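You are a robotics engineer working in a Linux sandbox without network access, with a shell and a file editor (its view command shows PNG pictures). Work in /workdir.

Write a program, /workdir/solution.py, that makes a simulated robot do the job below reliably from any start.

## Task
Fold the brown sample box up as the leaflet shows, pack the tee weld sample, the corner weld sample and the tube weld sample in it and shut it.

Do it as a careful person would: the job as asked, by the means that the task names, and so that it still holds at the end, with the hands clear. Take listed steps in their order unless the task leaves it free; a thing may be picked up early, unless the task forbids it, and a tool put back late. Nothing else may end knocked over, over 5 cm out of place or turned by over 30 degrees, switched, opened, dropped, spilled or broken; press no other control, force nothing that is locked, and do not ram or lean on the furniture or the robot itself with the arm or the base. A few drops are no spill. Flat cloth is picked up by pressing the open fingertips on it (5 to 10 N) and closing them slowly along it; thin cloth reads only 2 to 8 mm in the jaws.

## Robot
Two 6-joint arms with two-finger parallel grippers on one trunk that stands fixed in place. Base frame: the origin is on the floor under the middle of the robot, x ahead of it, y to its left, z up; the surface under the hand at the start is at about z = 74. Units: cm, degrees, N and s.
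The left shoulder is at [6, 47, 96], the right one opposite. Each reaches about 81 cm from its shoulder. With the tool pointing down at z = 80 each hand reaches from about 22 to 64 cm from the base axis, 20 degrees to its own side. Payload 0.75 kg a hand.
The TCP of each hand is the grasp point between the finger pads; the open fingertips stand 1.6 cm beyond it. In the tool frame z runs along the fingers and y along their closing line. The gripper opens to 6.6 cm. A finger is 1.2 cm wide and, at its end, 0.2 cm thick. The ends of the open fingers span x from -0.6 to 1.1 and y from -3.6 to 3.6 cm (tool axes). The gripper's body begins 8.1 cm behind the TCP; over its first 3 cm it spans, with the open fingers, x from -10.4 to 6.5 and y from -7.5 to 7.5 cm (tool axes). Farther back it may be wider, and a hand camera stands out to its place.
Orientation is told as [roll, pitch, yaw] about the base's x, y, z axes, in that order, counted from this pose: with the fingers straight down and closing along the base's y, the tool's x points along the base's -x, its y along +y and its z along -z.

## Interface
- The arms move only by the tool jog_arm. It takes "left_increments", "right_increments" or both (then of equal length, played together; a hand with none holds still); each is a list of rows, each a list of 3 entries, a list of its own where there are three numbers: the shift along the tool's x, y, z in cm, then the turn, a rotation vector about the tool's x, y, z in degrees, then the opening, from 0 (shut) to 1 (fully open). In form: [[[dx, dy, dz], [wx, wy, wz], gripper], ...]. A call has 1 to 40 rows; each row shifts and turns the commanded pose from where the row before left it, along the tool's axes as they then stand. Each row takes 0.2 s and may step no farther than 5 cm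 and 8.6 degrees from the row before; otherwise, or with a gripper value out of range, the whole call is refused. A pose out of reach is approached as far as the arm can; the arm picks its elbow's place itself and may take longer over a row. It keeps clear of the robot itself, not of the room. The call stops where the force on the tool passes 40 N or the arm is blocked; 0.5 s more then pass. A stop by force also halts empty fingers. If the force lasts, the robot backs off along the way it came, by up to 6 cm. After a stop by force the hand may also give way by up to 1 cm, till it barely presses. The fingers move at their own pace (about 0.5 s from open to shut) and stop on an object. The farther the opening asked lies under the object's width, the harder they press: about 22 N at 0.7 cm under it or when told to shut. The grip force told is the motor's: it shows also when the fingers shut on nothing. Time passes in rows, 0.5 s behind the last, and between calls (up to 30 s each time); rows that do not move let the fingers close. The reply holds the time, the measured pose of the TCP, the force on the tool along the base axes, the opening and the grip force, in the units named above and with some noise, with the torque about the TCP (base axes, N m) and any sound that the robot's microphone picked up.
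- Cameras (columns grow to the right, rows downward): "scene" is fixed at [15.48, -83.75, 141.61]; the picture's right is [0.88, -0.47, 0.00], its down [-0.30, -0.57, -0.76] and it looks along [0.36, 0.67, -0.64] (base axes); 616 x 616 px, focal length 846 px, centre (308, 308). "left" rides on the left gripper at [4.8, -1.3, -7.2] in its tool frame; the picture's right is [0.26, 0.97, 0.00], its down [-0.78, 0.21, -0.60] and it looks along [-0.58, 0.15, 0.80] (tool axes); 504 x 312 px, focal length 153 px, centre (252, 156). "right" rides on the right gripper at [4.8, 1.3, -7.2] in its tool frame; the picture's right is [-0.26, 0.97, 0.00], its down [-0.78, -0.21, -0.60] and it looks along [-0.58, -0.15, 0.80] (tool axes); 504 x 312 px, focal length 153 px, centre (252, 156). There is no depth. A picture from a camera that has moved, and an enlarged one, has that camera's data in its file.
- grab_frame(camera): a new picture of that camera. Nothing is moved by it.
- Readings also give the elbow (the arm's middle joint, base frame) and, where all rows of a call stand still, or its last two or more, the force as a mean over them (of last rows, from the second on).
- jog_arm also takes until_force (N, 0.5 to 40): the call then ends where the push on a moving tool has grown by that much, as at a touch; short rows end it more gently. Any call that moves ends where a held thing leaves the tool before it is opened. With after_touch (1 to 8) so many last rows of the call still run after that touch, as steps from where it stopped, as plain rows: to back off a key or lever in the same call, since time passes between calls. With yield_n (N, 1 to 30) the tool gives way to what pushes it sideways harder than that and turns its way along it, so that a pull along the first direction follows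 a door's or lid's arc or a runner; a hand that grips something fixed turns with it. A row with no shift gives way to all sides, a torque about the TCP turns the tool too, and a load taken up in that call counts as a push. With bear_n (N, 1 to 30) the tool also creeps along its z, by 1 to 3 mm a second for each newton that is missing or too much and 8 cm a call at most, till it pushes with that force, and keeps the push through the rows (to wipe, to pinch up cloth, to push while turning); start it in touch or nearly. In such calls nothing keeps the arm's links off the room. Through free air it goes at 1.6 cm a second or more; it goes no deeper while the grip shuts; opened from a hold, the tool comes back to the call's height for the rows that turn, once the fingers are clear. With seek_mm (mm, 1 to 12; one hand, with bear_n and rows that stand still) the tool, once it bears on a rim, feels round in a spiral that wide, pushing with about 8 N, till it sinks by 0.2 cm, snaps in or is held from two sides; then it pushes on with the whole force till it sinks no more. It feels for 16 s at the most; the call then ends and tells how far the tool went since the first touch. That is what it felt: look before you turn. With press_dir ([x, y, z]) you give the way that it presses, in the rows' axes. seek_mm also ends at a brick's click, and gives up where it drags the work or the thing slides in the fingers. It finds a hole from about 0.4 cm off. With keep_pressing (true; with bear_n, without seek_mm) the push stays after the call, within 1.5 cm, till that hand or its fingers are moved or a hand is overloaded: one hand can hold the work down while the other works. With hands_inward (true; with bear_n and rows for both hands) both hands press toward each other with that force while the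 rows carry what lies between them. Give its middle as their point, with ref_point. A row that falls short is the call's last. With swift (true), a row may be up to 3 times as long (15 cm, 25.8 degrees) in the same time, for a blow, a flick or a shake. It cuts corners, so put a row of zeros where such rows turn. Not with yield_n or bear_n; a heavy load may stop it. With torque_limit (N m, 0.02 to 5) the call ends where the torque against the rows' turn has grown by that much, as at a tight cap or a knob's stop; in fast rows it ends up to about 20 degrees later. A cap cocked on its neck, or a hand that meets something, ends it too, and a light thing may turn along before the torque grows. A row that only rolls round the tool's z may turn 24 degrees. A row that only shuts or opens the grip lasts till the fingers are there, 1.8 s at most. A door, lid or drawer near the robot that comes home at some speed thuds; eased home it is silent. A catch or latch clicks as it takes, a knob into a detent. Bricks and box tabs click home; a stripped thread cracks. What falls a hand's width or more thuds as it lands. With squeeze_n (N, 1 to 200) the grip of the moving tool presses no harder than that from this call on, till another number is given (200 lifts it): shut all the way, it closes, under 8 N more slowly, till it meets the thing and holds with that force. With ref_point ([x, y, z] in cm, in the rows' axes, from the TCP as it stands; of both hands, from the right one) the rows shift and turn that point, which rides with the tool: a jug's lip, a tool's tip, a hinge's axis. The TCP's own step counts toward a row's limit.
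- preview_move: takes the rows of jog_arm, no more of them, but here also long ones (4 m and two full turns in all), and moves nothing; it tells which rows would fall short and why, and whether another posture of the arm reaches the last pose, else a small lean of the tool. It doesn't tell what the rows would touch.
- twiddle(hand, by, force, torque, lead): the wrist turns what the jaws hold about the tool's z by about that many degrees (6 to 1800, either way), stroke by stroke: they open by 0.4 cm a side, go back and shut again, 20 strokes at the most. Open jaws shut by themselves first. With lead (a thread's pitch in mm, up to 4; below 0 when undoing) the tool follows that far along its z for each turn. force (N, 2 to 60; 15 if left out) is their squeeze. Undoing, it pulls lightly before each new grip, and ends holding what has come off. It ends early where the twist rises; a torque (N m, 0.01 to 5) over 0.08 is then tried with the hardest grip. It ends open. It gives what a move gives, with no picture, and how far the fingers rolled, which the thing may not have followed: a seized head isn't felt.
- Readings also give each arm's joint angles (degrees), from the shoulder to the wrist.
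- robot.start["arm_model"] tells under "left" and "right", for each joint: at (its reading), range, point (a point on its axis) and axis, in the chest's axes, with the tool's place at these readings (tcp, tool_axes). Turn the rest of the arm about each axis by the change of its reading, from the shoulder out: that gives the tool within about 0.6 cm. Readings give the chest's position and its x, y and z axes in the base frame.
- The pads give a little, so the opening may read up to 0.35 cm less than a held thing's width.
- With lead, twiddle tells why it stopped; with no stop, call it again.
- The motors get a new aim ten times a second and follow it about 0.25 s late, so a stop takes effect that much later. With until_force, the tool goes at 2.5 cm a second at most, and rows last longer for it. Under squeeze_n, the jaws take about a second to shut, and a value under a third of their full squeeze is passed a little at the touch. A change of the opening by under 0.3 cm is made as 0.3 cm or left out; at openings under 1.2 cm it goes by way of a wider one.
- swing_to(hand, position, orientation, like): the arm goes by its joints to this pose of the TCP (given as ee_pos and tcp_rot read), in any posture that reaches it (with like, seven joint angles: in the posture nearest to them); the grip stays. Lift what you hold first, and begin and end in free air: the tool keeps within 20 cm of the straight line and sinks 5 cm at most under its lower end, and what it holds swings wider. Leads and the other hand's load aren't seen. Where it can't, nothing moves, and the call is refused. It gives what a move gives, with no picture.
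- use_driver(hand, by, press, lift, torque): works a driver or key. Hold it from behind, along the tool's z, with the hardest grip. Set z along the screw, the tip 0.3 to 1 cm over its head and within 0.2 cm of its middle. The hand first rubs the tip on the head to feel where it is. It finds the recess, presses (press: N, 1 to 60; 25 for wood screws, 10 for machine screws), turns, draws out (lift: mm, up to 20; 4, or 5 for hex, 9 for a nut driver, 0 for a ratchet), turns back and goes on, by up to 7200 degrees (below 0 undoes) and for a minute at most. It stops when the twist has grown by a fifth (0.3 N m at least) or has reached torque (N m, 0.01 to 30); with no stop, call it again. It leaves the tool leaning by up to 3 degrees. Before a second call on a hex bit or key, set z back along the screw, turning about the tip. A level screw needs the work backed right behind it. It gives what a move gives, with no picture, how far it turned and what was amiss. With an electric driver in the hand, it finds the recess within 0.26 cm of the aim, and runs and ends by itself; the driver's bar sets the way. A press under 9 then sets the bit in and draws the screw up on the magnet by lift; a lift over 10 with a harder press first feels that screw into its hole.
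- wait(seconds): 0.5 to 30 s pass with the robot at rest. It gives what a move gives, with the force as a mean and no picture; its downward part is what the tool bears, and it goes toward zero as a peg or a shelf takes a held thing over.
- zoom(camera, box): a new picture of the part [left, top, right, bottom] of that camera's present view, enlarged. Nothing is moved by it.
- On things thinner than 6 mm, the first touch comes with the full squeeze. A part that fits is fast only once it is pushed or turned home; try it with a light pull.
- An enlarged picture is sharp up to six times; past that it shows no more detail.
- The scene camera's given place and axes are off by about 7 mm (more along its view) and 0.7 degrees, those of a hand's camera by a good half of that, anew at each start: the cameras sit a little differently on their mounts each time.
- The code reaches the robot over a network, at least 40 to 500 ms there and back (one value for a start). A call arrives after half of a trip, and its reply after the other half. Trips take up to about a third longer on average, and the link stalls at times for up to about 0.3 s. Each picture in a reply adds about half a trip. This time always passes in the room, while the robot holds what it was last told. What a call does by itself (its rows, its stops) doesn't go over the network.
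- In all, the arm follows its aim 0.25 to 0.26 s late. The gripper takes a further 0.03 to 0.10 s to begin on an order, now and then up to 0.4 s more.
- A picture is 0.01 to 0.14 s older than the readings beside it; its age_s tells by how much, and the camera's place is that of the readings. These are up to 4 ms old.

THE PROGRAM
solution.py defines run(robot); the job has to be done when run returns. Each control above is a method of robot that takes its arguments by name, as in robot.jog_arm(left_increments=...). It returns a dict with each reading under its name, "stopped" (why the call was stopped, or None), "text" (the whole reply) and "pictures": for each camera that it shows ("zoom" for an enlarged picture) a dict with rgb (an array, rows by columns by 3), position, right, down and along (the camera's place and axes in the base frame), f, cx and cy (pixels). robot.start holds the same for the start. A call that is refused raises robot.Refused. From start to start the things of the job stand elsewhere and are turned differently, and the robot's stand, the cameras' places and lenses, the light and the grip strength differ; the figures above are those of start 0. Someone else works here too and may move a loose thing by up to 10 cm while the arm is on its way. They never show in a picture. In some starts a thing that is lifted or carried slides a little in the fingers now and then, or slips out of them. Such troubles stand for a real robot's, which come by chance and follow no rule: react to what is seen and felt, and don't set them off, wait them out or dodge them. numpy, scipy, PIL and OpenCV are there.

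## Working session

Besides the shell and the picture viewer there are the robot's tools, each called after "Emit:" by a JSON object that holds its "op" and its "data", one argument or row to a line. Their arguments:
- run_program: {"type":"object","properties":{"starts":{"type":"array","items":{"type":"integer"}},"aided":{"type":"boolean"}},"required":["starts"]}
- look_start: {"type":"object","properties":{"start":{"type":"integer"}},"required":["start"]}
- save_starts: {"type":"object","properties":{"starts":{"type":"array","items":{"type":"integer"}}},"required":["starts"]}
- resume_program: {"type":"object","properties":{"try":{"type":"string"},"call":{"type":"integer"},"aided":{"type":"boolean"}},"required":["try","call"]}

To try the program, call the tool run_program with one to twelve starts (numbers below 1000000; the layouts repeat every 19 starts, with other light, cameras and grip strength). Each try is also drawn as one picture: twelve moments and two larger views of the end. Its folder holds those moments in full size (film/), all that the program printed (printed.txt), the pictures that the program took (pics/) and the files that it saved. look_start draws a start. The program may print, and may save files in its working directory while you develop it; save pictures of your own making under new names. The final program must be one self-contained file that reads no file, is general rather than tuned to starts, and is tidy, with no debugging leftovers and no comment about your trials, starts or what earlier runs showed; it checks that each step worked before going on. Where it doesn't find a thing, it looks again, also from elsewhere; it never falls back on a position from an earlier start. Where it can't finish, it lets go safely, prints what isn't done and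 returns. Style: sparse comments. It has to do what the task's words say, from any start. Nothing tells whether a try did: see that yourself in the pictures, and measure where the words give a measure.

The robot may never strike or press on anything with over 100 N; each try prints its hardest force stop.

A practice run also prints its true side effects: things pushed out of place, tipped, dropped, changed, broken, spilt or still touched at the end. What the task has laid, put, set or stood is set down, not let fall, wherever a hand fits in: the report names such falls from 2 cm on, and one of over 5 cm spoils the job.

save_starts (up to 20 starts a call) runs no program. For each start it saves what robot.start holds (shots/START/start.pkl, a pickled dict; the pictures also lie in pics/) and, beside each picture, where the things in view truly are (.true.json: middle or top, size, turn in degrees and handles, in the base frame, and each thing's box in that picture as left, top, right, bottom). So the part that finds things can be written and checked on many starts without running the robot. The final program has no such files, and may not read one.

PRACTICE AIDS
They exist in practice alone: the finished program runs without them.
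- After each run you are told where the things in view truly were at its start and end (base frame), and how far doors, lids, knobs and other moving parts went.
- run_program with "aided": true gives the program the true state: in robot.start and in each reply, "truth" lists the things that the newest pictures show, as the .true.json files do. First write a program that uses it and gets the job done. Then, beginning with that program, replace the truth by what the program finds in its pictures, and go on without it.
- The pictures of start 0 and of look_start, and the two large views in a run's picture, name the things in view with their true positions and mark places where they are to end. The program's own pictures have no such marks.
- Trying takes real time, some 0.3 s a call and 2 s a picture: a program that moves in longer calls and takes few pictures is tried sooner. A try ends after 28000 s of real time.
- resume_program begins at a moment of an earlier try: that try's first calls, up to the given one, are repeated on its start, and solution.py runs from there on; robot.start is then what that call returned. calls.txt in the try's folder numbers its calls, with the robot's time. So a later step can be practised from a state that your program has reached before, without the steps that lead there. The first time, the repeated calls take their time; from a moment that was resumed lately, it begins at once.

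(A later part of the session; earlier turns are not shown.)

```bash
cd /workdir; cat src/e_job.py
```

```text
# ---------------------------------------------------------------- moving about and looking

OTHER = {'left': 'right', 'right': 'left'}
NO_PUSH = (0, 0, 0)


def tool(facing, lean=0., towards=0.):
    """Fingers down with the hand's camera on the side `facing`, the hand then leant over `towards`; both are bearings."""
    return turn(vec(-sin(towards), cos(towards), 0) * lean) @ rz(facing + 180) @ DOWN


def lowest(R):
    """How far a corner of the shut fingertips hangs below their middle."""
    return 0.5 * abs(R[2, 0]) + 0.2 * abs(R[2, 1])


def apart(a, b):
    """The least gap between two sets of balls, over any leading axes."""
    far = (a[..., :3]**2).sum(-1)[..., None] + (b[..., :3]**2).sum(-1)[..., None, :] - 2 * a[..., :3] @ b[..., :3].swapaxes(-1, -2)
    return (np.sqrt(np.maximum(far, 0)) - a[..., 3:] - b[..., None, :, 3]).min((-1, -2), initial=99)


def in_step(free):
    """The quickest way through a table of which steps of two routes may be held at once, or None."""
    ways = {(0, 0): [(0, 0)]}
    for i, j in np.argwhere(free):
        before = [ways[k] for k in ((i - 1, j - 1), (i - 1, j), (i, j - 1)) if k in ways]
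        if before:
            ways[i, j] = min(before, key=len) + [(i, j)]
    return ways.get((free.shape[0] - 1, free.shape[1] - 1))


def any_angle(name, low, high):
    return [{name: a} for a in range(low, high + 1, 8)]


class Ways:
    """All kinds of a hand's way through waypoints (p, R, opening, push) in the box's axes, and what each kind costs."""

    def __init__(self, way, cost, *choices, check=slice(None)):
        self.way, self.kinds = way, list(product(*choices))
        self.cost = np.array([cost(*kind) for kind in self.kinds], float)
        ways = [way(*kind)[check] for kind in self.kinds]
        self.p, self.R, self.grip, self.push = (np.array([[point[i] for point in way] for way in ways], float) for i in range(4))


def tip_holds(spots, away):
    """The shut fingertips press the card on the table."""
    def way(spot, lean, towards, facing):
        R = tool(away + towards + facing, lean, away + towards)
        return [(vec(*spot, 2 * HALF_CARD + lowest(R) + z), R, 0, -force * UP) for z, force in ((5, 0), (1, 0), (0, 0), (0, 16))]

    return Ways(way, lambda spot, lean, towards, facing: 0.005 * lean - 0.3 * cos(facing),
                spots, (12, 26, 40), range(-90, 91, 30), range(0, 360, 45), check=slice(-1, None))


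def watch_way(side, distance, facing, lean):
    return [(MIDDLE + bearing(side) * distance + UP * 16, tool(side + facing, lean, side), 1, NO_PUSH)]


WATCHES = Ways(watch_way, lambda side, distance, facing, lean: distance / 16 - lean / 60 + 0.3 * (facing == 0),
               range(0, 360, 30), (15, 22, 29, 38), (0, 70, -70), (0, 18))


class Bench:
    def __init__(self, robot):
        self.robot, self.rig, self.rng = robot, Rig(robot), np.random.default_rng(0)
        self.box = self.anchor = self.holding = self.scene = None
        self.leaflet, self.table, self.sightings, self.surveyed = np.zeros((0, 4)), None, [], []
        self.samples, self.places, self.doubts, self.locked, self.whim = {}, {}, [], [], 0

    def inland(self, points):
        """How far points lie within the table's edges."""
        return -(points[..., :2] @ self.table[:, :2].T + self.table[:, 2]).max(-1)

    def room(self, bodies):
        """Clearance of an arm from the table, the robot's stand and the leaflet."""
        (x, y, z, radius), foot = np.moveaxis(bodies, -1, 0), self.rig['left'].shoulder
        stand = np.hypot(np.maximum(x - 17.5, 0), np.maximum(z - 83.5, 0)) - radius
        post = np.hypot(np.hypot(x - foot[0], np.abs(y) - foot[1]), np.maximum(z - foot[2] - 2, 0)) - 10.5 - radius
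        return np.min([stand.min((-1, -2)), post[..., :len(HAND_BALLS)].min((-1, -2)), (z - radius)[..., 0, 6:].min(-1) - TABLE,
                       apart(bodies[..., 0, :, :], self.leaflet)], 0)

    def card_balls(self, box=None, above=-1):
        points = (box or self.box).spots() if self.box else np.zeros((0, 3))
        return np.c_[points, np.full(len(points), 0.3)][points[:, 2] > TABLE + above]

    def postures(self, hand, ways):
        """The kinds of a way that a hand can take, the arm's balls along each, and the margin that each leaves."""
        arm, B = self.rig[hand], self.box.axes
        q = arm.solve(self.box.world(ways.p), B @ ways.R)
        ease = arm.ease(q).min(1) * (np.abs(np.diff(q, axis=1)) < 120).all((1, 2))
        kinds = np.flatnonzero(ease > 0)
        q, push = q[kinds], ways.push[kinds] @ B.T
        bodies, ease = arm.bodies(q, ways.grip[kinds], push), np.minimum(ease[kinds], arm.ease(arm.commanded(q, push)).min(1) + 2)
        backing = np.where(push[..., 2] < -5, self.inland(self.box.world(ways.p[kinds])) - 1, 99)
        margins = np.min([ease / 4, self.room(bodies).min(1), backing.min(1)], 0)
        return kinds[margins > 0], bodies[margins > 0], margins[margins > 0]

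    def share(self, ways, holds=None, touching=False):
        """The margin, the working hand, the kind of its way and that of the other hand's hold, at their best; or None."""
        best, choice = -np.inf, None
        for hand in HANDS:
            kinds, swept, margins = self.postures(hand, ways)
            costs = ways.cost[kinds] - 0.1 * np.minimum(margins, 6) + self.whim * self.rng.random(len(kinds))
            margins, spots, rooms, prices = np.minimum(margins, 3), [0], np.array([3]), 0
            if holds and len(kinds):
                spots, held, rooms = self.postures(OTHER[hand], holds)
                held, prices = held[:, -1], holds.cost[spots] + self.whim * self.rng.random(len(spots))
                if not touching:
                    rooms = np.min([rooms, apart(held[:, 0], self.card_balls(above=1)) + 1.5, apart(held[:, 0], self.card_balls(above=6)) + 0.7], 0)
                if self.holding and self.holding[0] != hand:
                    p, R = self.holding[1][-1][:2]
                    prices = prices - ((length(holds.p[spots, -1] - p) < 0.01) & (np.abs(holds.R[spots, -1] - R).max((1, 2)) < 0.01))
            for i in np.argsort(costs - margins)[:10 * bool(len(spots))]:
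                least = np.minimum(rooms, margins[i])
                if holds and (least - prices).max() - costs[i] > best:
                    least = np.minimum(least, apart(held, np.concatenate(swept[i], 1)).min(1))
                scores = np.where(least > 0, least - prices - costs[i], -np.inf)
                k = scores.argmax()
                if scores[k] > best:
                    best, choice = scores[k], (least[k], hand, ways.kinds[kinds[i]], holds and holds.kinds[spots[k]])
        return choice

    def agree(self, *plan):
        choice = self.share(*plan)
        if not choice:
            raise Cramped(*plan)
        note('share', choice)
        return choice[1:]

    def route(self, arm, p, R, rise, back):
        """Joint angles along a way that goes up and out to the arm's own side, across by the joints, and back down."""
        def leg(p, R, near):
            top = vec(*p[:2], max(p[2], TABLE + rise))
            return [arm.ik(point, R, near) for point in [p] + [top] * int(top[2] > p[2]) + [top + vec(0, arm.side * back, 0)] * (back > 0)]

        knots = leg(*arm.goal, arm.q + arm.offset) + leg(p, R, arm.solve(p, R))[::-1]
        if any(q is None for q in knots):
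            return None
        route = knots[:1]
        for a, b in zip(knots, knots[1:]):
            P, Q = arm.fk(np.linspace(a, b, 5))
            n = max(length(np.diff(P, axis=0)).max(), length(turn_of(Q[:-1].swapaxes(1, 2) @ Q[1:])).max() / 3.5)
            route += list(np.linspace(a, b, int(np.ceil(n)) + 1)[1:])
        return np.array(route)

    def routes(self, hand, goal, card):
        """A hand's routes that keep clear of the room and the card, with the arm's balls along them."""
        arm, found = self.rig[hand], []
        if goal is None:
            return [([None], arm.bodies(arm.q + arm.offset, arm.grip, arm.push)[None])]
        for back in (0, 7, 15):
            clear = []
            for rise in (0, 7, 10, 14, 19, 25):
                route = self.route(arm, *goal[:2], rise, back) if len(clear) < 2 else None
                if route is not None:
                    balls = arm.bodies(route, max(arm.grip, goal[2]))
                    gaps = np.c_[self.room(balls) - 1, apart(balls[:, 0], card) - 1, balls[:, 0, 0, 2] - TABLE - 5, arm.ease(route) / 4 - 1]
                    if (gaps > np.minimum(np.minimum(gaps[0], gaps[-1]), 0.5) - 0.4).all():
                        clear.append((route, balls))
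            found += clear
        return found

    def travel(self, **goals):
        """Takes hands through free air to (p, R, opening), given in the base frame."""
        card, best = self.card_balls(), None
        pairs = product(*[self.routes(h, goals.get(h), card) for h in HANDS])
        for (left, a), (right, b) in sorted(pairs, key=lambda pair: max(len(route) for route, _ in pair)):
            if best is None or max(len(left), len(right)) < len(best):
                gaps = apart(a[:, None], b).min(-1)
                steps = in_step(gaps > min(2.5, gaps[0, 0] - 0.3, gaps[-1, -1] - 0.3))
                if steps and (best is None or len(steps) < len(best)):
                    best = [{'left': left[i], 'right': right[j]} for i, j in steps]
        if best is None:
            raise Trouble('there is no free way for the hands')
        self.rig.play({h: [(*self.rig[h].fk(step[h]), goals[h][2], np.zeros(3)) for step in best[1:] or best] for h in goals}, free=True, swift=True)

    def aside(self, hand):
        side = self.rig[hand].side
        return vec(28, 32 * side, TABLE + 20), tool(80 * side), 1

    def reach(self, **goals):
        """Like travel, but where no way is free the hands draw back first."""
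        try:
            self.travel(**goals)
        except Trouble as trouble:
            if 'free way' not in str(trouble):
                raise
            self.travel(**{h: self.aside(h) for h in goals})
            self.travel(**goals)

    def hover(self, **goals):
        self.reach(**{h: (self.box.world(p), self.box.axes @ R, grip) for h, (p, R, grip, *_) in goals.items()})

    def go(self, step=1.5, spin=6., free=False, rest=0, gently=False, **ways):
        """Moves hands through waypoints (p, R, opening, push) given in the box's axes; None keeps a value."""
        B = self.box.axes
        maps = (self.box.world, lambda R: B @ R, float, lambda f: B @ vec(*f))
        ways = {h: [[None if v is None else f(v) for v, f in zip(point, maps)] for point in (way if isinstance(way, list) else [way])]
                for h, way in ways.items()}
        self.rig.move(ways, step, spin, free, rest, gently=gently)
        if self.anchor:  # the card goes along with the fingertip that holds it down
            hand, before = self.anchor
            self.anchor = (hand, self.rig[hand].pose()[0])
            self.box = Box(self.box.place + (self.anchor[1] - before) * [1, 1, 0], self.box.angles)

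    def tip(self, hand):
        return self.box.local(self.rig[hand].pose()[0])

    def view(self, camera):
        arm = self.rig.arms.get(camera)
        view = View(self.robot.grab_frame(camera=camera)['pictures'][camera], arm)
        view.eye, view.axes = view.pose(arm.mount, arm.offset) if arm else self.scene or view.given
        return view

    def relook(self, hoped=()):
        """Finds the box afresh, with those angles that the step in hand has left in doubt. Gives how far off it was."""
        views, expected = [self.view(camera) for camera in (*HANDS, 'scene')], self.box.bent(dict(hoped))
        doubted = {name for options in self.doubts for option in options for name in option}
        for wide in (False, True):
            box = search_box(views, expected) if wide else expected
            for reaches in ((14, 8), (6, 3, 2)):
                for options in self.doubts:
                    box = likeliest(views, [box] + [box.bent(option) for option in options])
                loose = {k: 8 if k in doubted else 2 for k in CREASES if (box.angles[k] or k in doubted) and k not in self.locked}
                box, matched, missed = place_box(views, box, loose, reaches=reaches)
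            looked(self, views, box, matched, missed, wide)
            if matched > 50 and missed < 0.4 * matched:
                self.box, self.doubts = box, []
                return box.off(expected.place)
        raise Trouble('the box is not to be seen as it should be')

    def let_go(self):
        if self.holding:
            hand, hold = self.holding
            shift = (self.tip(hand) - hold[-1][0]) * [1, 1, 0]
            self.anchor = self.holding = None
            self.go(**{hand: [(p + shift, *rest) for p, *rest in hold[-2::-1]]})

    def set_up(self, ways, holds=WATCHES):
        """Shares out a step, brings one hand to its start and the other to hold or watch, and looks again."""
        hand, kind, grip = self.agree(ways, holds)
        other, start, hold = OTHER[hand], ways.way(*kind)[0], holds.way(*grip)
        if self.holding and self.holding[0] == other and all(map(np.allclose, self.holding[1][-1], hold[-1])):
            try:
                self.hover(**{hand: start})
            except Trouble:
                self.let_go()
        else:
            self.let_go()
        if not self.holding:
            self.hover(**{hand: start, other: hold[0]})
        if self.relook() > 2:
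            raise Trouble('the box has moved')
        if len(hold) > 1 and not self.holding:
            self.go(**{other: hold[1]}, free=True)
            self.anchor, self.holding = (other, self.rig[other].pose()[0]), (other, hold)
            self.go(**{other: hold[2:]}, step=0.5)
        return hand, *kind

    def withdraw(self):
        """Eases off, lets go of whatever the jaws hold and takes the hands up and away."""
        self.anchor = self.holding = self.rig.carrying = None
        for h, arm in self.rig.arms.items():
            p, R = arm.pose()
            if p[2] < TABLE + 15:
                grip = min(1, arm.gap / SPAN + 0.3) if arm.grip < 0.1 and arm.gap > 0.12 else arm.grip
                try:
                    self.rig.move({h: [(p, R, None, np.zeros(3)), (None, None, grip), (), (p - 3 * R[:, 2],), (p - 3 * R[:, 2] + 4 * UP,)]})
                except Trouble:
                    continue
        self.travel(**{h: self.aside(h) for h in HANDS})
        if self.rig.adrift:
            self.rig.restate()

    def recover(self):
        """Draws back after trouble and finds the box again; if that fails it stays in doubt."""
        self.doubts = self.doubts or [[]]
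        for step in (self.withdraw, self.relook):
            try:
                step()
            except Trouble as trouble:
                note('TROUBLE in recovery', trouble)
                continue


class Surveyor(Bench):
    def sight(self, view, box):
        """Corrects a view's pose by the flat blank. Gives how surely, or None if the blank isn't where it should be."""
        pose = (view.eye, view.axes)
        _, cover, matched, missed = place_camera(view, box)
        if matched > 50 and missed < 0.12 * matched:
            return cover
        view.eye, view.axes = pose

    def find_blank(self, views):
        best = (100, None)
        for box in blank_guesses(views):
            score = 0
            for view in views:
                pose = (view.eye, view.axes)
                _, _, matched, missed = place_camera(view, box)
                view.eye, view.axes = pose
                score += max(matched - 2 * missed, 0)
            best = max(best, (score, box), key=lambda b: b[0])
        return best[1]

    def find_things(self):
        """Finds the flat blank and the leaflet, from other places too if need be."""
        views = [View(self.robot.start['pictures'][camera], self.rig.arms.get(camera)) for camera in ('scene', *HANDS)]
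        for x, y, facing in ((28, 32, 80), (28, 14, 0), (30, 36, 150), (28, 32, 80)):
            self.box = self.find_blank(views)
            if self.box:
                for view in views:
                    self.sight(view, self.box)
                self.leaflet = find_leaflet(views)
                if len(self.leaflet):
                    return
            self.travel(**{h: (vec(x, y * arm.side, TABLE + 27), tool(facing * arm.side), 1) for h, arm in self.rig.arms.items()})
            views = [self.view(camera) for camera in ('scene', *HANDS)]
        if not self.box:
            raise Trouble('could not find the blank')

    def outlooks(self, hand, count):
        """Postures from which a hand's camera sees much of the blank, unlike each other and in a short round."""
        arm, draw = self.rig[hand], partial(self.rng.uniform, size=1500)
        R = np.array(list(map(tool, draw(-110, 110) + 90 * arm.side, draw(0, 35), draw(0, 360))))
        p = self.box.world(MIDDLE) + np.outer(draw(8, 18), UP) + rz(90 * arm.side + draw(-70, 70))[..., 0] * draw(0, 28)[:, None]
        q = arm.solve(p, R)
        fit = np.flatnonzero((arm.ease(q) > 10) & (self.room(arm.bodies(np.nan_to_num(q), 1)) > 3))
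        if len(fit) < count:
            raise Trouble('the %s hand cannot look at the blank' % hand)
        rim = self.box.world(np.concatenate([panel.corners for panel in PANELS.values()]))
        d = (rim - (p + R @ arm.camera[0])[:, None]) @ R @ arm.camera[1]
        u, v = np.moveaxis(d[..., :2] / np.maximum(d[..., 2:], 0.1), -1, 0)
        seen = (np.abs(u) < 1.55) & (v > -0.97) & ((v < -0.3) | (np.abs(u) < 0.3) & (v < 0.5))
        fit = sorted(fit, key=lambda i: -(seen[i] / np.maximum(length(d[i]), 22)).sum())[:max(len(fit) // 4, count)]
        chosen = fit[:1]
        while len(chosen) < count:
            chosen.append(max(fit, key=lambda i: length((q[chosen] - q[i]) * [2, 2, 2, 1, 1, 0.5]).min()))
        return [(p[i], R[i], 1) for i in sorted(chosen, key=lambda i: q[i, 5], reverse=bool(q[chosen, 5].mean() < arm.q[5]))]

    def survey(self, count):
        """Looks at the flat blank from several sides, which also tells how the arms and cameras truly sit."""
        before, sightings = self.view('scene'), []
        for h in HANDS:
            for i, goal in enumerate(self.outlooks(h, count)):
                self.reach(**{h: goal}, **({} if i else {OTHER[h]: self.aside(OTHER[h])}))
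                view = self.view(h)
                sightings.append((view, self.sight(view, self.box), len(self.surveyed)))
        self.travel(**{h: self.aside(h) for h in HANDS})
        after = self.view('scene')
        changed = (before.kind * after.kind < 0).sum() / max(after.card.sum(), 1)
        sightings = [s for s in sightings if s[1] is not None]
        note('survey', len(sightings), changed)
        if changed > 0.02 or any(sum(s[0].arm.name == h for s in sightings) < count / 2 for h in HANDS):
            return None
        self.sightings += sightings
        self.surveyed = calibrate(self.rig.arms, self.sightings, self.surveyed + [self.box])
        self.box, views = self.surveyed[-1], [view for view, _, _ in sightings]
        for arm in self.rig.arms.values():
            arm.goal = arm.pose()
        for view in views:
            view.eye, view.axes = view.pose(view.arm.mount, view.arm.offset)
        place_camera(after, self.box, 1.2, 1.2)
        self.scene = (after.eye, after.axes)
        return views + [after] + [self.view(h) for h in HANDS]

    def take_stock(self, count):
        for _ in range(4):
            try:
                views = self.survey(count)
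                if views:
                    return views
            except Trouble as trouble:
                note('TROUBLE survey', trouble)
                self.recover()
                self.doubts = []
            self.box = self.find_blank([self.view(camera) for camera in ('scene', *HANDS)]) or self.box
        raise Trouble('could not get a steady look at the blank')

    def spot_samples(self, views, near=None):
        """Notes the samples that the views show on the table, or near a place."""
        allowed = (self.inland(GRID) > 0) & (length(GRID[..., :2]) < 80) & (gap_to(self.leaflet, GRID) > 5)
        found = find_samples(views, self.box, allowed & (near is None or length(GRID[..., :2] - near[:2]) < 16), self.samples)
        for name, place in found.items():
            for other, old in list(self.samples.items()):
                if other not in found and length(old[:2] - place[:2]) < 2.5:
                    self.samples[other] = self.samples.get(name)
            self.samples = {k: v for k, v in self.samples.items() if v is not None}
        self.samples.update(found)
        spotted(self, views, found)
        return found
```

```bash
cd /workdir; cat src/f_fold.py src/i_all.py
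```

```text
# ---------------------------------------------------------------- the tray

SIDES = (1, -1)
FLIPS = (1, -1)
TILTS = (0, 10, -10, 20, -20)
EARS = [(name, s) for s in (-1, 1) for name in ('back ear', 'front ear')]
WALLS = {name: 88 for name in [('side', 1), ('side', -1), *EARS]}
TRAY = {name: 90 for name in ('front', 'top', 'inner', ('side', 1), ('side', -1), ('front ear', 1), ('front ear', -1))}
FRONT_STANCES = [{'front': f, 'top': t, 'inner': i} for f, t, i in product(range(35, 96, 12), range(0, 91, 15), range(0, 91, 15))]
DRAG_SPOTS = {'base': list(product((-6, 0, 6), (-3, 3))), 'lid': list(product((-6, 0, 6), (12, 17))), 'front': list(product((-6, 0, 6), [-7.6])),
              ('side', -1): [(-11, 0)], ('side', 1): [(11, 0)]}


def resistance(width, angle, radius):
    """The force, at this radius, that bends a fresh crease of this width to the angle."""
    return 0.0165 * width * min(angle, 9 + 0.4 * angle) / radius


class Plane:
    """The upright plane across a crease: u runs outward from the crease, z up."""

    def __init__(self, origin, outward, flip, tilt):
        self.origin, self.outward, self.out, self.flip, self.tilt = vec(*origin, 0), outward, bearing(outward), flip, tilt
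        self.floor = 0.11 + 0.5 * abs(sin(tilt))

    def __repr__(self): return 'Plane%s' % ((self.origin[0], self.flip, self.tilt),)  # debug
    def vector(self, u, z):
        return self.out * u + UP * z

    def finger(self, u, z, lean=8, gap=SPAN, push=(0, 0), outer=True):
        """The waypoint that puts the outer (or inner) fingertip at (u, z), the jaws closing in this plane."""
        R = tool(self.outward + 90 * self.flip, lean, self.outward) @ ry(self.tilt * self.flip)
        p = self.origin + self.vector(u, z) + self.vector(-cos(lean), sin(lean)) * gap / 2 * (1 if outer else -1)
        return p, R, gap / SPAN, self.vector(*push)

    def outer(self, box, arm):
        """Where the outer fingertip is, as (u, z)."""
        p, R = arm.pose()
        tips = box.local([p + R[:, 1] * arm.gap / 2, p - R[:, 1] * arm.gap / 2]) - self.origin
        return vec(*max((tip @ self.out, tip[2]) for tip in tips))

    def under_edge(self, reach, steps):
        """The outer finger leads a panel's edge up: per step the angle, how far the tip reaches below the edge, and the push."""
        return [self.finger(reach + 0.5, z) for z in (5, self.floor)] + [
            self.finger(reach * cos(a) + 0.15 * sin(a) - 0.14 * below, self.floor + reach * sin(a) - below, push=(-force, 0)) for a, below, force in steps]

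    def on_face(self, radius, angle, force=0):
        c, s = cos(angle), sin(angle)
        return self.finger(radius * c - 0.15 * s, self.floor + radius * s + 0.15 * c, push=(-force * s, force * c))


def plane_ways(way, origins, outward, tilts=TILTS, check=slice(None, None, 2)):
    planes = [Plane(origin, outward, flip, tilt) for origin, flip, tilt in product(origins, FLIPS, tilts)]
    return Ways(way, lambda plane: abs(plane.tilt) / 25, planes, check=check)


class Folder(Surveyor):
    def pick_edge(self, hand, plane, reach, angle, force):
        """Lifts a flat panel by friction on its cut edge, so that it stays off the table when let go. Gives the table's height."""
        arm, start = self.rig[hand], reach + 0.4
        self.go(**{hand: plane.finger(start, 1.3)}, free=True)
        for depth in (0.5, 0.9):
            self.go(**{hand: plane.finger(start, plane.floor - depth)}, step=0.5)
            table = plane.outer(self.box, arm)[1]
            if table > plane.floor - depth + 0.25:
                break
        depth = np.clip(arm.fk(arm.q + arm.give(arm.q, 5 * UP))[0][2] - arm.fk(arm.q)[0][2], 0.3, 0.65)
        self.go(**{hand: plane.finger(start - 0.6, table - depth, 8, SPAN - 1.2, (-force - 1, 0))}, rest=2)
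        note('table', table, depth, 'edge', plane.outer(self.box, arm))
        self.go(**{hand: plane.finger(start - 0.65, table + 0.6, 8, SPAN - 1.2, (-force - 1, 0))}, step=0.11, gently=True)
        way = [plane.finger(start - 0.6 - reach * (1 - cos(a)) - a / 150, table + reach * sin(a), 8, SPAN - 1.2, (-force * cos(a), 0))
               for a in np.linspace(14, angle, 6)]
        self.go(**{hand: way}, step=reach / 20, gently=True)
        peek(self, 'lifted')
        self.go(**{hand: [plane.finger(reach * cos(0.7 * angle) + 0.3, reach * sin(0.8 * angle)), plane.finger(reach + 0.6, 1.5)]}, step=0.8)
        return table

    def side_way(self, plane):
        steps = ((7, 0.5, 2), (14, 0.7, 3), (22, 0.85, 3), (32, 1, 3), (45, 1.2, 2.8), (60, 1.2, 2.2), (75, 1.1, 2))
        return plane.under_edge(HEIGHT, steps) + [plane.on_face(2.9, a, force) for a, force in ((90, 2), (105, 2), (120, 2), (135, 2.5), (150, 4))]

    def side_plan(self, s):
        return plane_ways(self.side_way, [(s * SIDE_X, 0)], 90 - 90 * s, check=slice(1, None, 3)), tip_holds([(-3 * s, 0), (-6 * s, 0)], 90 + 90 * s)

    def fold_side(self, s):
        """Folds a side well past upright and holds it there a while, so that it springs back to upright."""
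        hand, plane = self.set_up(*self.side_plan(s))
        name, way, peak, table = ('side', s), self.side_way(plane), 150, 0
        if self.box.angles[name] < 10:
            self.doubts = [any_angle(name, 0, 40)]
            table = self.pick_edge(hand, plane, HEIGHT, 42 + 5 * self.whim, 5 + self.whim)
            self.relook({name: 14})
            if self.box.angles[name] < 8:
                return
        self.doubts = [[{name: a, ('front ear', s): -20 * (a > 70), ('back ear', s): -20 * (a > 70)} for a in range(0, 121, 8)]]
        self.go(**{hand: way[1]}, step=0.6)
        self.go(**{hand: way[2:]}, step=0.5)
        for force in (6, 8, 10, 12, 14, 14, 14):
            u, z = plane.outer(self.box, self.rig[hand])
            angle = np.degrees(np.arctan2(z - table - HALF_CARD, u)) % 360
            if angle > peak - 2:
                break
            self.go(**{hand: plane.on_face(2.9, peak, force)}, rest=3)
        peek(self, 'peak', angle, force)
        self.go(**{hand: plane.on_face(2.9, peak, 3)})
        self.rig.wait(15)
        self.go(**{hand: [plane.on_face(3, a) for a in (130, 110, 90)] + [plane.finger(2, z) for z in (3.5, 7)]})
        self.relook(self.doubts[0][11])

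    def ear_way(self, name, flip, tilt):
        """The jaws take the corner between side and ear, turn with it and squeeze it flat."""
        way, radius, s, t = [], 2.7, name[1], PANELS[name].away[1]
        for a in (min(self.box.angles[name], 0) - 30, -20, 0, 25, 50, 75, 100, 120, 140, 158, 172):
            along, face = vec(-s * sin(a), t * cos(a), 0), vec(s * cos(a), t * sin(a), 0)
            on_ear = radius * along + np.interp(a, (0, 90, 172), (0.6, 0.5, 0.15)) * face
            on_side = vec(s * np.interp(a, (0, 60, 120, 172), (1.8, 1.3, 0.5, 0.15)), -t * radius, 0)
            across = on_ear - on_side
            towards = np.degrees(np.arctan2(-across[0] * s * t, across[1] * s * t))
            push = -face * resistance(3.4, max(a, 0), radius) * (a < 110)
            way.append((vec(s * SIDE_X, t * EAR_Y, 2.1) + (on_ear + on_side) / 2, tool(towards + 90 - 90 * flip, tilt, towards),
                        min(1, length(across) / SPAN), push))
        return [(way[0][0] + UP * 4, *way[0][1:])] + way

    def ear_plan(self, name):
        s = name[1]
        return (Ways(partial(self.ear_way, name), lambda flip, tilt: (15 - tilt) / 20, FLIPS, (15, 8, 0), check=slice(1, None, 2)),
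                tip_holds([(-6 * s, 0), (-6 * s, -9), (-6 * s, 12)], 90 + 90 * s))

    def fold_ear(self, name):
        hand, *kind = self.set_up(*self.ear_plan(name))
        way = self.ear_way(name, *kind)
        self.doubts = [any_angle(name, -32, 112)]
        self.go(**{hand: way[1]}, free=True)
        self.go(**{hand: way[2:]}, step=0.6, rest=2)
        peek(self, 'flat')
        back = [(p, R, grip, NO_PUSH) for p, R, grip, _ in way[-3:-8:-1]]
        self.go(**{hand: back + [(back[-1][0] + UP * 4,)]}, step=1.2)
        self.relook({name: 96})

    def right_way(self, s, facing, lean, towards):
        R = tool(facing, lean, 90 - 90 * s + towards)
        return [(vec(s * (SIDE_X + u), 0, z), R, 0, vec(-s * force, 0, 0)) for u, z, force in ((3, 6, 0), (3, 3, 0), (0, 3, 1), (2.5, 3, 0), (2.5, 7, 0))]

    def right_plan(self):
        return *(Ways(partial(self.right_way, s), lambda facing, lean, towards: (lean == 15) * 0.3 - abs(sin(facing)) * 0.3,
                      range(0, 360, 45), (15, 30), (-45, 0, 45), check=slice(1, 3)) for s in SIDES), True

    def right_sides(self):
        """Pushes both sides upright at once, so that their edges stop the front wall."""
        plan = self.right_plan()
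        hand, *kinds = self.agree(*plan)
        ways = {h: ways.way(*kind) for h, ways, kind in zip((hand, OTHER[hand]), plan, kinds)}
        self.let_go()
        self.hover(**{h: way[0] for h, way in ways.items()})
        self.relook()
        self.go(**{h: way[1] for h, way in ways.items()}, free=True)
        self.go(**{h: way[2:] for h, way in ways.items()}, step=0.6)
        self.doubts = [any_angle(('side', s), 70, 102) for s in SIDES]
        self.relook()

    def raise_way(self, plane):
        steps = ((5, 0.7, 1.5), (12, 1, 2), (22, 1.2, 2), (32, 1.4, 2), (45, 1.6, 2), (60, 1.8, 1.8), (75, 2, 1.8), (90, 2.2, 2))
        return plane.under_edge(INNER_END - WALL_Y, steps) + [plane.finger(-1, 5.9, push=(-2.5, 0))]

    def front_plan(self, way):
        return (plane_ways(way, [(-2, -WALL_Y), (2, -WALL_Y)], -90, check=slice(-1, 0, -3)),
                tip_holds([(-2, 4), (2, 4), (-5, 3), (5, 3)], 90))

    def raise_front(self):
        hand, plane = self.set_up(*self.front_plan(self.raise_way))
        way, self.doubts = self.raise_way(plane), [any_angle('front', 0, 80), any_angle('top', 0, 40), any_angle('inner', 0, 24)]
        if self.box.angles['front'] < 7:
            self.pick_edge(hand, plane, INNER_END - WALL_Y, 48, 4 + self.whim)
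            doubts = self.doubts
            self.relook({'front': 10, 'top': 5})
            if self.box.angles['front'] < 6:
                return
            self.doubts = doubts
        self.go(**{hand: way[1]}, step=0.8)
        self.go(**{hand: way[2:]}, step=0.6)
        peek(self, 'peak')
        self.go(**{hand: [plane.finger(3, 6), plane.finger(8, 6), plane.finger(8, 10)]})
        self.relook({'front': 44, 'top': 4, 'inner': 3})

    def straighten_way(self, plane):
        return [plane.finger(u, z, 0, gap, outer=False) for u, z, gap in (
            (-1.8, 11, SPAN), (-1.8, 2.6, SPAN), (0.1, 2.6, 0), (0.1, 2.6, 0), (-1.5, 2.6, SPAN), (-1.5, 11, SPAN))]

    def straighten(self):
        """Presses the front wall flat between the jaws; with its top bent too far it would not come upright in the roll."""
        hand, plane = self.set_up(*self.front_plan(self.straighten_way))
        way, self.doubts = self.straighten_way(plane), [FRONT_STANCES]
        self.go(**{hand: way[:2]}, free=True)
        self.go(**{hand: way[2]}, step=0.3, rest=25)
        peek(self, 'flat')
        self.go(**{hand: way[3:]}, step=1)
        self.relook({'front': 50, 'top': 28, 'inner': 0})

    def roll_way(self, plane):
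        """One finger leads the inner wall over; the other stands behind the front wall and keeps it just short of upright."""
        f, t, i = (self.box.angles[k] for k in ('front', 'top', 'inner'))
        way = []
        for front, top, inner, at, lean, slack, push in (
                (f - 10, t, i, 2.7, 32, 1.5, (0, 0)), (70, max(t, 8), max(i, 4), 2.7, 32, 1.5, (-0.7, 0)),
                (90, max(t, 25), max(i, 10), 2.8, 30, 1.5, (-1.5, -0.5)), (91, max(t, 45), max(i, 10), 2.9, 30, 1.2, (-1.2, -1)),
                (89, 60, max(i, 10), 2.7, 28, 1.5, (-0.5, -2.5)), (85, 74, max(i, 10), 2.5, 25, 1.2, (0.5, -3.5)),
                (85, 88, max(i, 14), 2.3, 18, 1, (0.5, -4)), (86, 90, max(i, 30), 2.5, 10, 0.8, (0.5, -4)),
                (87, 90, 48, 2.9, 2, 0.7, (0.5, -4)), (88, 90, 55, 3.4, -4, 0.5, (0.5, -3))):
            a = front + top + inner
            u, z = (HEIGHT * bearing(front) + 0.68 * bearing(front + top) + at * bearing(a) + HALF_CARD * bearing(a - 90))[:2]
            gap = (HALF_CARD - u * sin(front) + z * cos(front)) / sin(front + lean) + slack + (4.2 - z) * max(cos(front + lean), 0)
            way.append(plane.finger(u, z + HALF_CARD, lean, np.clip(gap, 0, SPAN), push, outer=False))
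        return ([(way[0][0] + vec(0, -1.5, z), *way[0][1:]) for z in (5, 0)] + way
                + [plane.finger(u, z + plane.floor, -4, gap, push, outer=False)
                   for u, z, gap, push in ((-2.85, 0.5, 3.6, (0, -3)), (-0.85, 0.7, 0.9, (-1.5, 0)), (-0.85, 0.7, 0.9, (0, -30)))])

    def roll_front(self):
        """Rolls the front wall over the ears, pinches it and presses the tabs into their slots."""
        hand, plane = self.set_up(*self.front_plan(self.roll_way))
        way = self.roll_way(plane)[:-1]
        self.doubts = [FRONT_STANCES]
        self.go(**{hand: way[1:3]}, free=True)
        self.go(**{hand: way[3:8]}, step=0.5, spin=4)
        peek(self, 'over')
        self.go(**{hand: way[8:-1]}, step=0.5, spin=4)
        for _ in range(3):
            high = self.tip(hand)[2] - way[-2][0][2]
            peek(self, 'down', high)
            if high < 0.25:
                break
            if high > 2:
                raise Trouble('the inner wall does not go down')
            self.go(**{hand: (self.box.local(self.rig[hand].goal[0]) - UP * min(high, 0.6),)}, step=0.3)
        self.rig.heard = ''
        self.go(**{hand: [way[-1], (None, None, 0)]}, step=0.15, rest=1)
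        peek(self, 'closed', self.rig[hand].gap)
        for force in (20, 28, 30, 30):
            if self.rig.heard.count('click') < 2:
                self.go(**{hand: (None, None, None, (0, 0, -force))}, rest=5)
        p = self.tip(hand)
        self.go(**{hand: [(p, None, None, NO_PUSH), (None, None, 0.5), (p + UP * 7,)]})
        if 'click' in self.rig.heard:
            self.box, self.locked, self.doubts = self.box.bent(TRAY), list(TRAY), []
        else:
            self.rig.wait(8)
        self.relook()

    def drag_way(self, place, hand, spot, facing):
        """A fingertip, pressed on the card, goes along with it to a place."""
        R = self.box.axes.T @ tool(facing, 20, 110 * self.rig[hand].side)
        points = [self.box.local(self.box.towards(place, t).world(spot + UP * (2 * HALF_CARD + lowest(R)))) for t in np.linspace(0, 1, 7)]
        return [(p, R, 0, 2.5 * d / max(length(d), 0.01) - 6 * UP) for p, d in zip(points, np.gradient(points, axis=0))]

    def stroke(self, place):
        """The fingertips' ways for one drag to a place: with both hands or, if the blank need not turn, with one. Or None."""
        spots, options = [vec(*spot, 0) for name, some in DRAG_SPOTS.items() if self.box.angles.get(name, 0) < 10 for spot in some], []
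        for h in HANDS:
            ways = Ways(partial(self.drag_way, place, h), lambda spot, facing: abs(facing) / 200, spots, (0, 60, -60, 120, -120), check=slice(0, None, 2))
            kinds, bodies, margins = self.postures(h, ways)
            margins = np.minimum(margins, apart(bodies[:, 0, 0], self.card_balls(above=1)))
            options.append([(h, ways.kinds[k], b, min(m, 3), ways.cost[k]) for k, b, m in zip(kinds, bodies, margins) if m > 0])
        best, choice = -np.inf, ()
        for left, right in product(*options):
            spread = length(left[1][0] - right[1][0])
            bonus = min(spread, 24) / 6 - left[4] - right[4]
            if spread > 11 and min(left[3], right[3]) + bonus > best:
                least = min(left[3], right[3], apart(left[2], right[2]).min())
                if least > 0.3 and least + bonus > best:
                    best, choice = least + bonus, (left, right)
        if not choice and abs(wrap(place[2] - self.box.place[2])) < 1:
            choice = sorted(options[0] + options[1], key=lambda o: o[4] - o[3] + length(o[1][0] - MIDDLE) / 5)[:1]
        return {h: self.drag_way(place, h, *kind) for h, kind, *_ in choice}

    def drag_stops(self, place):
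        """The places by which the blank gets to a place without touching the leaflet: straight, or turning where there is room."""
        def leeway(box):
            return min(apart(self.card_balls(box), self.leaflet), 2 * self.inland(box.world(MIDDLE)) - 12)

        best, goal = (np.inf, None), Box(place, self.box.angles)
        least, ends = min(leeway(self.box), leeway(goal), 2) - 0.3, [box.world(MIDDLE) for box in (self.box, goal)]
        for shift in sorted(product(range(-9, 10, 3), range(-9, 10, 3), [0]), key=length):
            middle = ends[1] + shift
            turning = [centred(middle, box.place[2]).bent(box.angles) for box in (self.box, goal)]
            for boxes in ([self.box, goal], [self.box, *turning, goal])[int(length(ends[1] - ends[0]) > 10):]:
                if all(leeway(a.towards(b.place, t)) > least for a, b in zip(boxes, boxes[1:]) for t in np.linspace(0, 1, 13)):
                    return [b.place for a, b in zip(boxes, boxes[1:]) if a.off(b.place) > 1]
        raise Trouble('there is no room to turn the blank')

    def drag(self, place):
        """One stroke of the blank's way to a place."""
        stop = (self.drag_stops(place) or [place])[0]
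        turn_left = abs(wrap(stop[2] - self.box.place[2]))
        stops = [self.box.towards(stop, 1 / parts).place for parts in np.ceil(turn_left / 65 + 0.01) + np.arange(3)]
        for stop_now in stops + [centred(Box(stop).world(MIDDLE), self.box.place[2]).place]:
            ways = self.stroke(stop_now)
            if ways:
                break
        else:
            raise Trouble('the hands cannot drag the blank')
        note('drag', {h: w[0][0][:2] for h, w in ways.items()}, stop_now)
        self.let_go()
        self.hover(**{h: (ways[h][0][0] + UP * 6, *ways[h][0][1:]) if h in ways else self.local_aside(h) for h in HANDS})
        if self.relook() > 2:
            raise Trouble('the blank has moved')
        self.go(**{h: (way[0][0] + UP,) for h, way in ways.items()}, free=True)
        self.go(**{h: [way[0][:3], (None, None, None, -6 * UP)] for h, way in ways.items()}, step=0.5)
        self.go(**ways, step=0.9)
        for _ in range(3):
            misses = {h: (self.box.world(way[-1][0]) - self.rig[h].pose()[0]) * [1, 1, 0] for h, way in ways.items()}
            note('  misses', *misses.values())
            if max(map(length, misses.values())) > 0.3:
                self.rig.move({h: [(self.rig[h].goal[0] + miss,)] for h, miss in misses.items()}, step=0.8)
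        self.go(**{h: [(self.tip(h) + UP * z, None, None, -force * UP) for z, force in ((0, 6), (1, 0), (8, 0))] for h in ways})
        self.box = Box(stop_now, self.box.angles)
        self.relook()

    def local_aside(self, hand):
        p, R, grip = self.aside(hand)
        return self.box.local(p), self.box.axes.T @ R, grip


# ---------------------------------------------------------------- the whole job

FEET = {stage: [(s * x, y, 0) for x, y in points for s in SIDES] for stage, points in {
    'ears': [(15, -2), (15, 2), (9, -5.5)], 'front': [(3, -16.5)], 'roll': [(9, -7.5)],
    'back': [(6, -3.5), (6, 20)], 'leaves': [(6, -3.5), (6, 20)], 'lid': [(6, -5.5)]}.items()}


class Job(Packer):
    def choose_place(self, stage, angles, liked, plans):
        """Notes the place nearest to the liked one where the table bears the box and the hands can do a stage's steps."""
        now, best = self.box, (-np.inf, None)
        self.box = Box(now.place, angles)
        plans = [plan() for plan in plans]
        changes = np.array(list(product(np.arange(-12, 12.1, 1.5), np.arange(-18, 18.1, 1.5), range(-24, 25, 6))))
        for cost, place in sorted(zip(length(changes / (7, 7, 20)), liked + changes), key=lambda c: c[0]):
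            if 2 - cost <= best[0]:
                break
            self.box = Box(place, angles)
            if self.inland(self.box.world(FEET[stage])).min() > 0 and apart(self.card_balls(), self.leaflet) > 1:
                margin = 2
                for i, plan in enumerate(plans):
                    margin = min(margin, (self.share(*plan) or [-np.inf])[0])
                    if margin - cost <= best[0]:
                        plans.insert(0, plans.pop(i))
                        break
                else:
                    best = (margin - cost, place)
        self.box = now
        note('place', stage, best)
        if best[1] is None:
            raise Trouble('there is no room to fold the box')
        self.places[stage] = best[1]

    def plan_places(self, side=1):
        """Where each stage is done: with the lid pointing ahead and to the left or, failing that, to the right."""
        def liked(x, y, yaw):
            return vec(x, y * side, 90 + side * (yaw - 90))

        tray = {**WALLS, **TRAY}
        try:
            self.choose_place('ears', {**WALLS, **dict.fromkeys(EARS, -20)}, liked(37.5, -5, -42),
                              [partial(self.side_plan, s) for s in SIDES] + [partial(self.ear_plan, name) for name in EARS])
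            self.choose_place('front', WALLS, self.places['ears'], [partial(self.front_plan, self.raise_way)])
            self.choose_place('roll', {**WALLS, 'front': 44}, self.places['front'], [partial(self.front_plan, self.roll_way), self.right_plan])
            self.choose_place('back', tray, liked(38, 0, -36), [self.tilt_plan])
            self.choose_place('leaves', {**tray, 'back': 42}, liked(34, -6, -36),
                              [partial(plan, name) for plan in (self.bend_plan, self.crease_plan) for name in LEAVES])
            self.choose_place('lid', {**tray, 'back': 40, 'flap': 60, **dict.fromkeys(LEAVES[:2], 95)}, liked(35, -1, -33), [self.shut_plan])
        except Trouble:
            if side < 0:
                raise
            self.plan_places(-1)

    def placed(self, stage, within):
        return self.box.off(self.places[stage]) < (within if self.inland(self.box.world(FEET[stage])).min() > -1 else 1.3)

    def bring(self, stage, within):
        """Drags or carries the box to the place for a stage, unless it is near enough."""
        for _ in range(14):
            if self.placed(stage, within):
                return
            (self.carry if self.locked else self.drag)(self.places[stage])
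            within = 1.3
        raise Trouble('the box does not come to its place')

    def insist(self, what, step, done, stage=None, tries=4):
        """Repeats a step until it has worked: after trouble from a fresh look, and at another place if this one is cramped."""
        cramped = None
        for attempt in range(tries):
            if not self.doubts and done():
                break
            self.whim = 0.4 * attempt
            try:
                if self.doubts:
                    self.relook()
                if stage and cramped:
                    self.choose_place(stage, self.box.angles, self.box.place, [lambda: cramped.plan])
                if stage and not done():
                    self.bring(stage, 0 if cramped else 3)
                cramped = None
                if not done():
                    note('STEP', what, attempt)
                    step()
            except Trouble as trouble:
                note('TROUBLE', what, trouble)
                snap(self)
                cramped = trouble if isinstance(trouble, Cramped) else None
                self.recover()
        failed, self.whim = self.doubts or not done(), 0
        if failed:
            raise Trouble('could not ' + what)

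    def settle(self, stage):
        self.insist('bring the box within reach', partial(self.bring, stage, 1.3), partial(self.placed, stage, 1.3))

    def clear_the_way(self):
        stops = [self.box.place, *self.drag_stops(self.places['ears']), *self.places.values()]
        swept = np.concatenate([Box(a).towards(b, t).bent(TRAY if i >= len(stops) - 4 else {}).spots()[::2]
                                for i, (a, b) in enumerate(zip(stops, stops[1:])) for t in np.linspace(0, 1, 9)])
        for name in SAMPLES:
            self.insist('put the %s sample aside' % name, partial(self.park, name, swept), lambda: not self.in_the_way(name, swept), tries=6)

    def reached(self, name, angle):
        return lambda: self.box.angles[name] > angle

    def prepare(self):
        self.find_things()
        views = self.take_stock(4)
        self.table = table_sides(views)
        self.spot_samples(views)
        self.plan_places()
        save(self, 'survey')
        self.clear_the_way()
        save(self, 'cleared')
        self.settle('ears')
        self.take_stock(4)

    def fold_sides(self):
        for s in SIDES:
            self.insist('fold a side up', partial(self.fold_side, s), self.reached(('side', s), 76), 'ears', tries=6)
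        save(self, 'sides')
        for name in EARS:
            self.insist('fold an ear in', partial(self.fold_ear, name), self.reached(name, 62), 'ears')

    def fold_front(self):
        self.settle('front')
        self.insist('raise the front wall', self.raise_front, self.reached('front', 28), 'front', tries=6)
        save(self, 'raised')
        self.insist('lock the front wall', self.lock_front, lambda: self.locked, 'roll', tries=5)

    def lock_front(self):
        if self.box.angles['top'] + self.box.angles['inner'] > 34:
            self.straighten()
        self.right_sides()
        self.roll_front()

    def fold_back(self):
        self.insist('raise the back wall', self.raise_back, lambda: self.box.angles['back'] + self.box.angles['base'] > 33, 'back')

    def fold_leaf(self, name):
        (self.bend if self.box.angles[name] < 24 else self.crease)(name)

    def fold_leaves(self):
        for least in ((24, 24, 24), (90, 90, 50)):
            for name, angle in zip(LEAVES, least):
                self.insist('fold the wings and the flap', partial(self.fold_leaf, name), self.reached(name, angle), 'leaves', tries=5)
            save(self, 'leaves%d' % angle)

    def pack_all(self):
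        self.insist('set the tray down', self.lower, lambda: self.box.angles['base'] < 10)
        self.settle('lid')
        save(self, 'carried')
        for name in SAMPLES:
            self.insist('pack the %s sample' % name, partial(self.pack, name), partial(self.packed, name), tries=7)

    def shut_lid(self):
        self.insist('shut the lid', self.shut, lambda: self.box.angles['back'] + self.box.angles['lid'] > 166, 'lid')
        self.withdraw()


STAGES = {'finding the things': Job.prepare, 'folding the sides and ears': Job.fold_sides, 'locking the front wall': Job.fold_front,
          'raising the back wall': Job.fold_back, 'folding the wings and the flap': Job.fold_leaves,
          'packing the samples': Job.pack_all, 'shutting the lid': Job.shut_lid}


def run(robot):
    job, left = Job(robot), list(STAGES)
    try:
        while left:
            STAGES[left[0]](job)
            left.pop(0)
    except Trouble as trouble:
        print('Gave up: %s. Not done: %s.' % (trouble, ', '.join(left)))
        try:
            job.withdraw()
        except Trouble:
            print('The hands could not draw back fully.')
```

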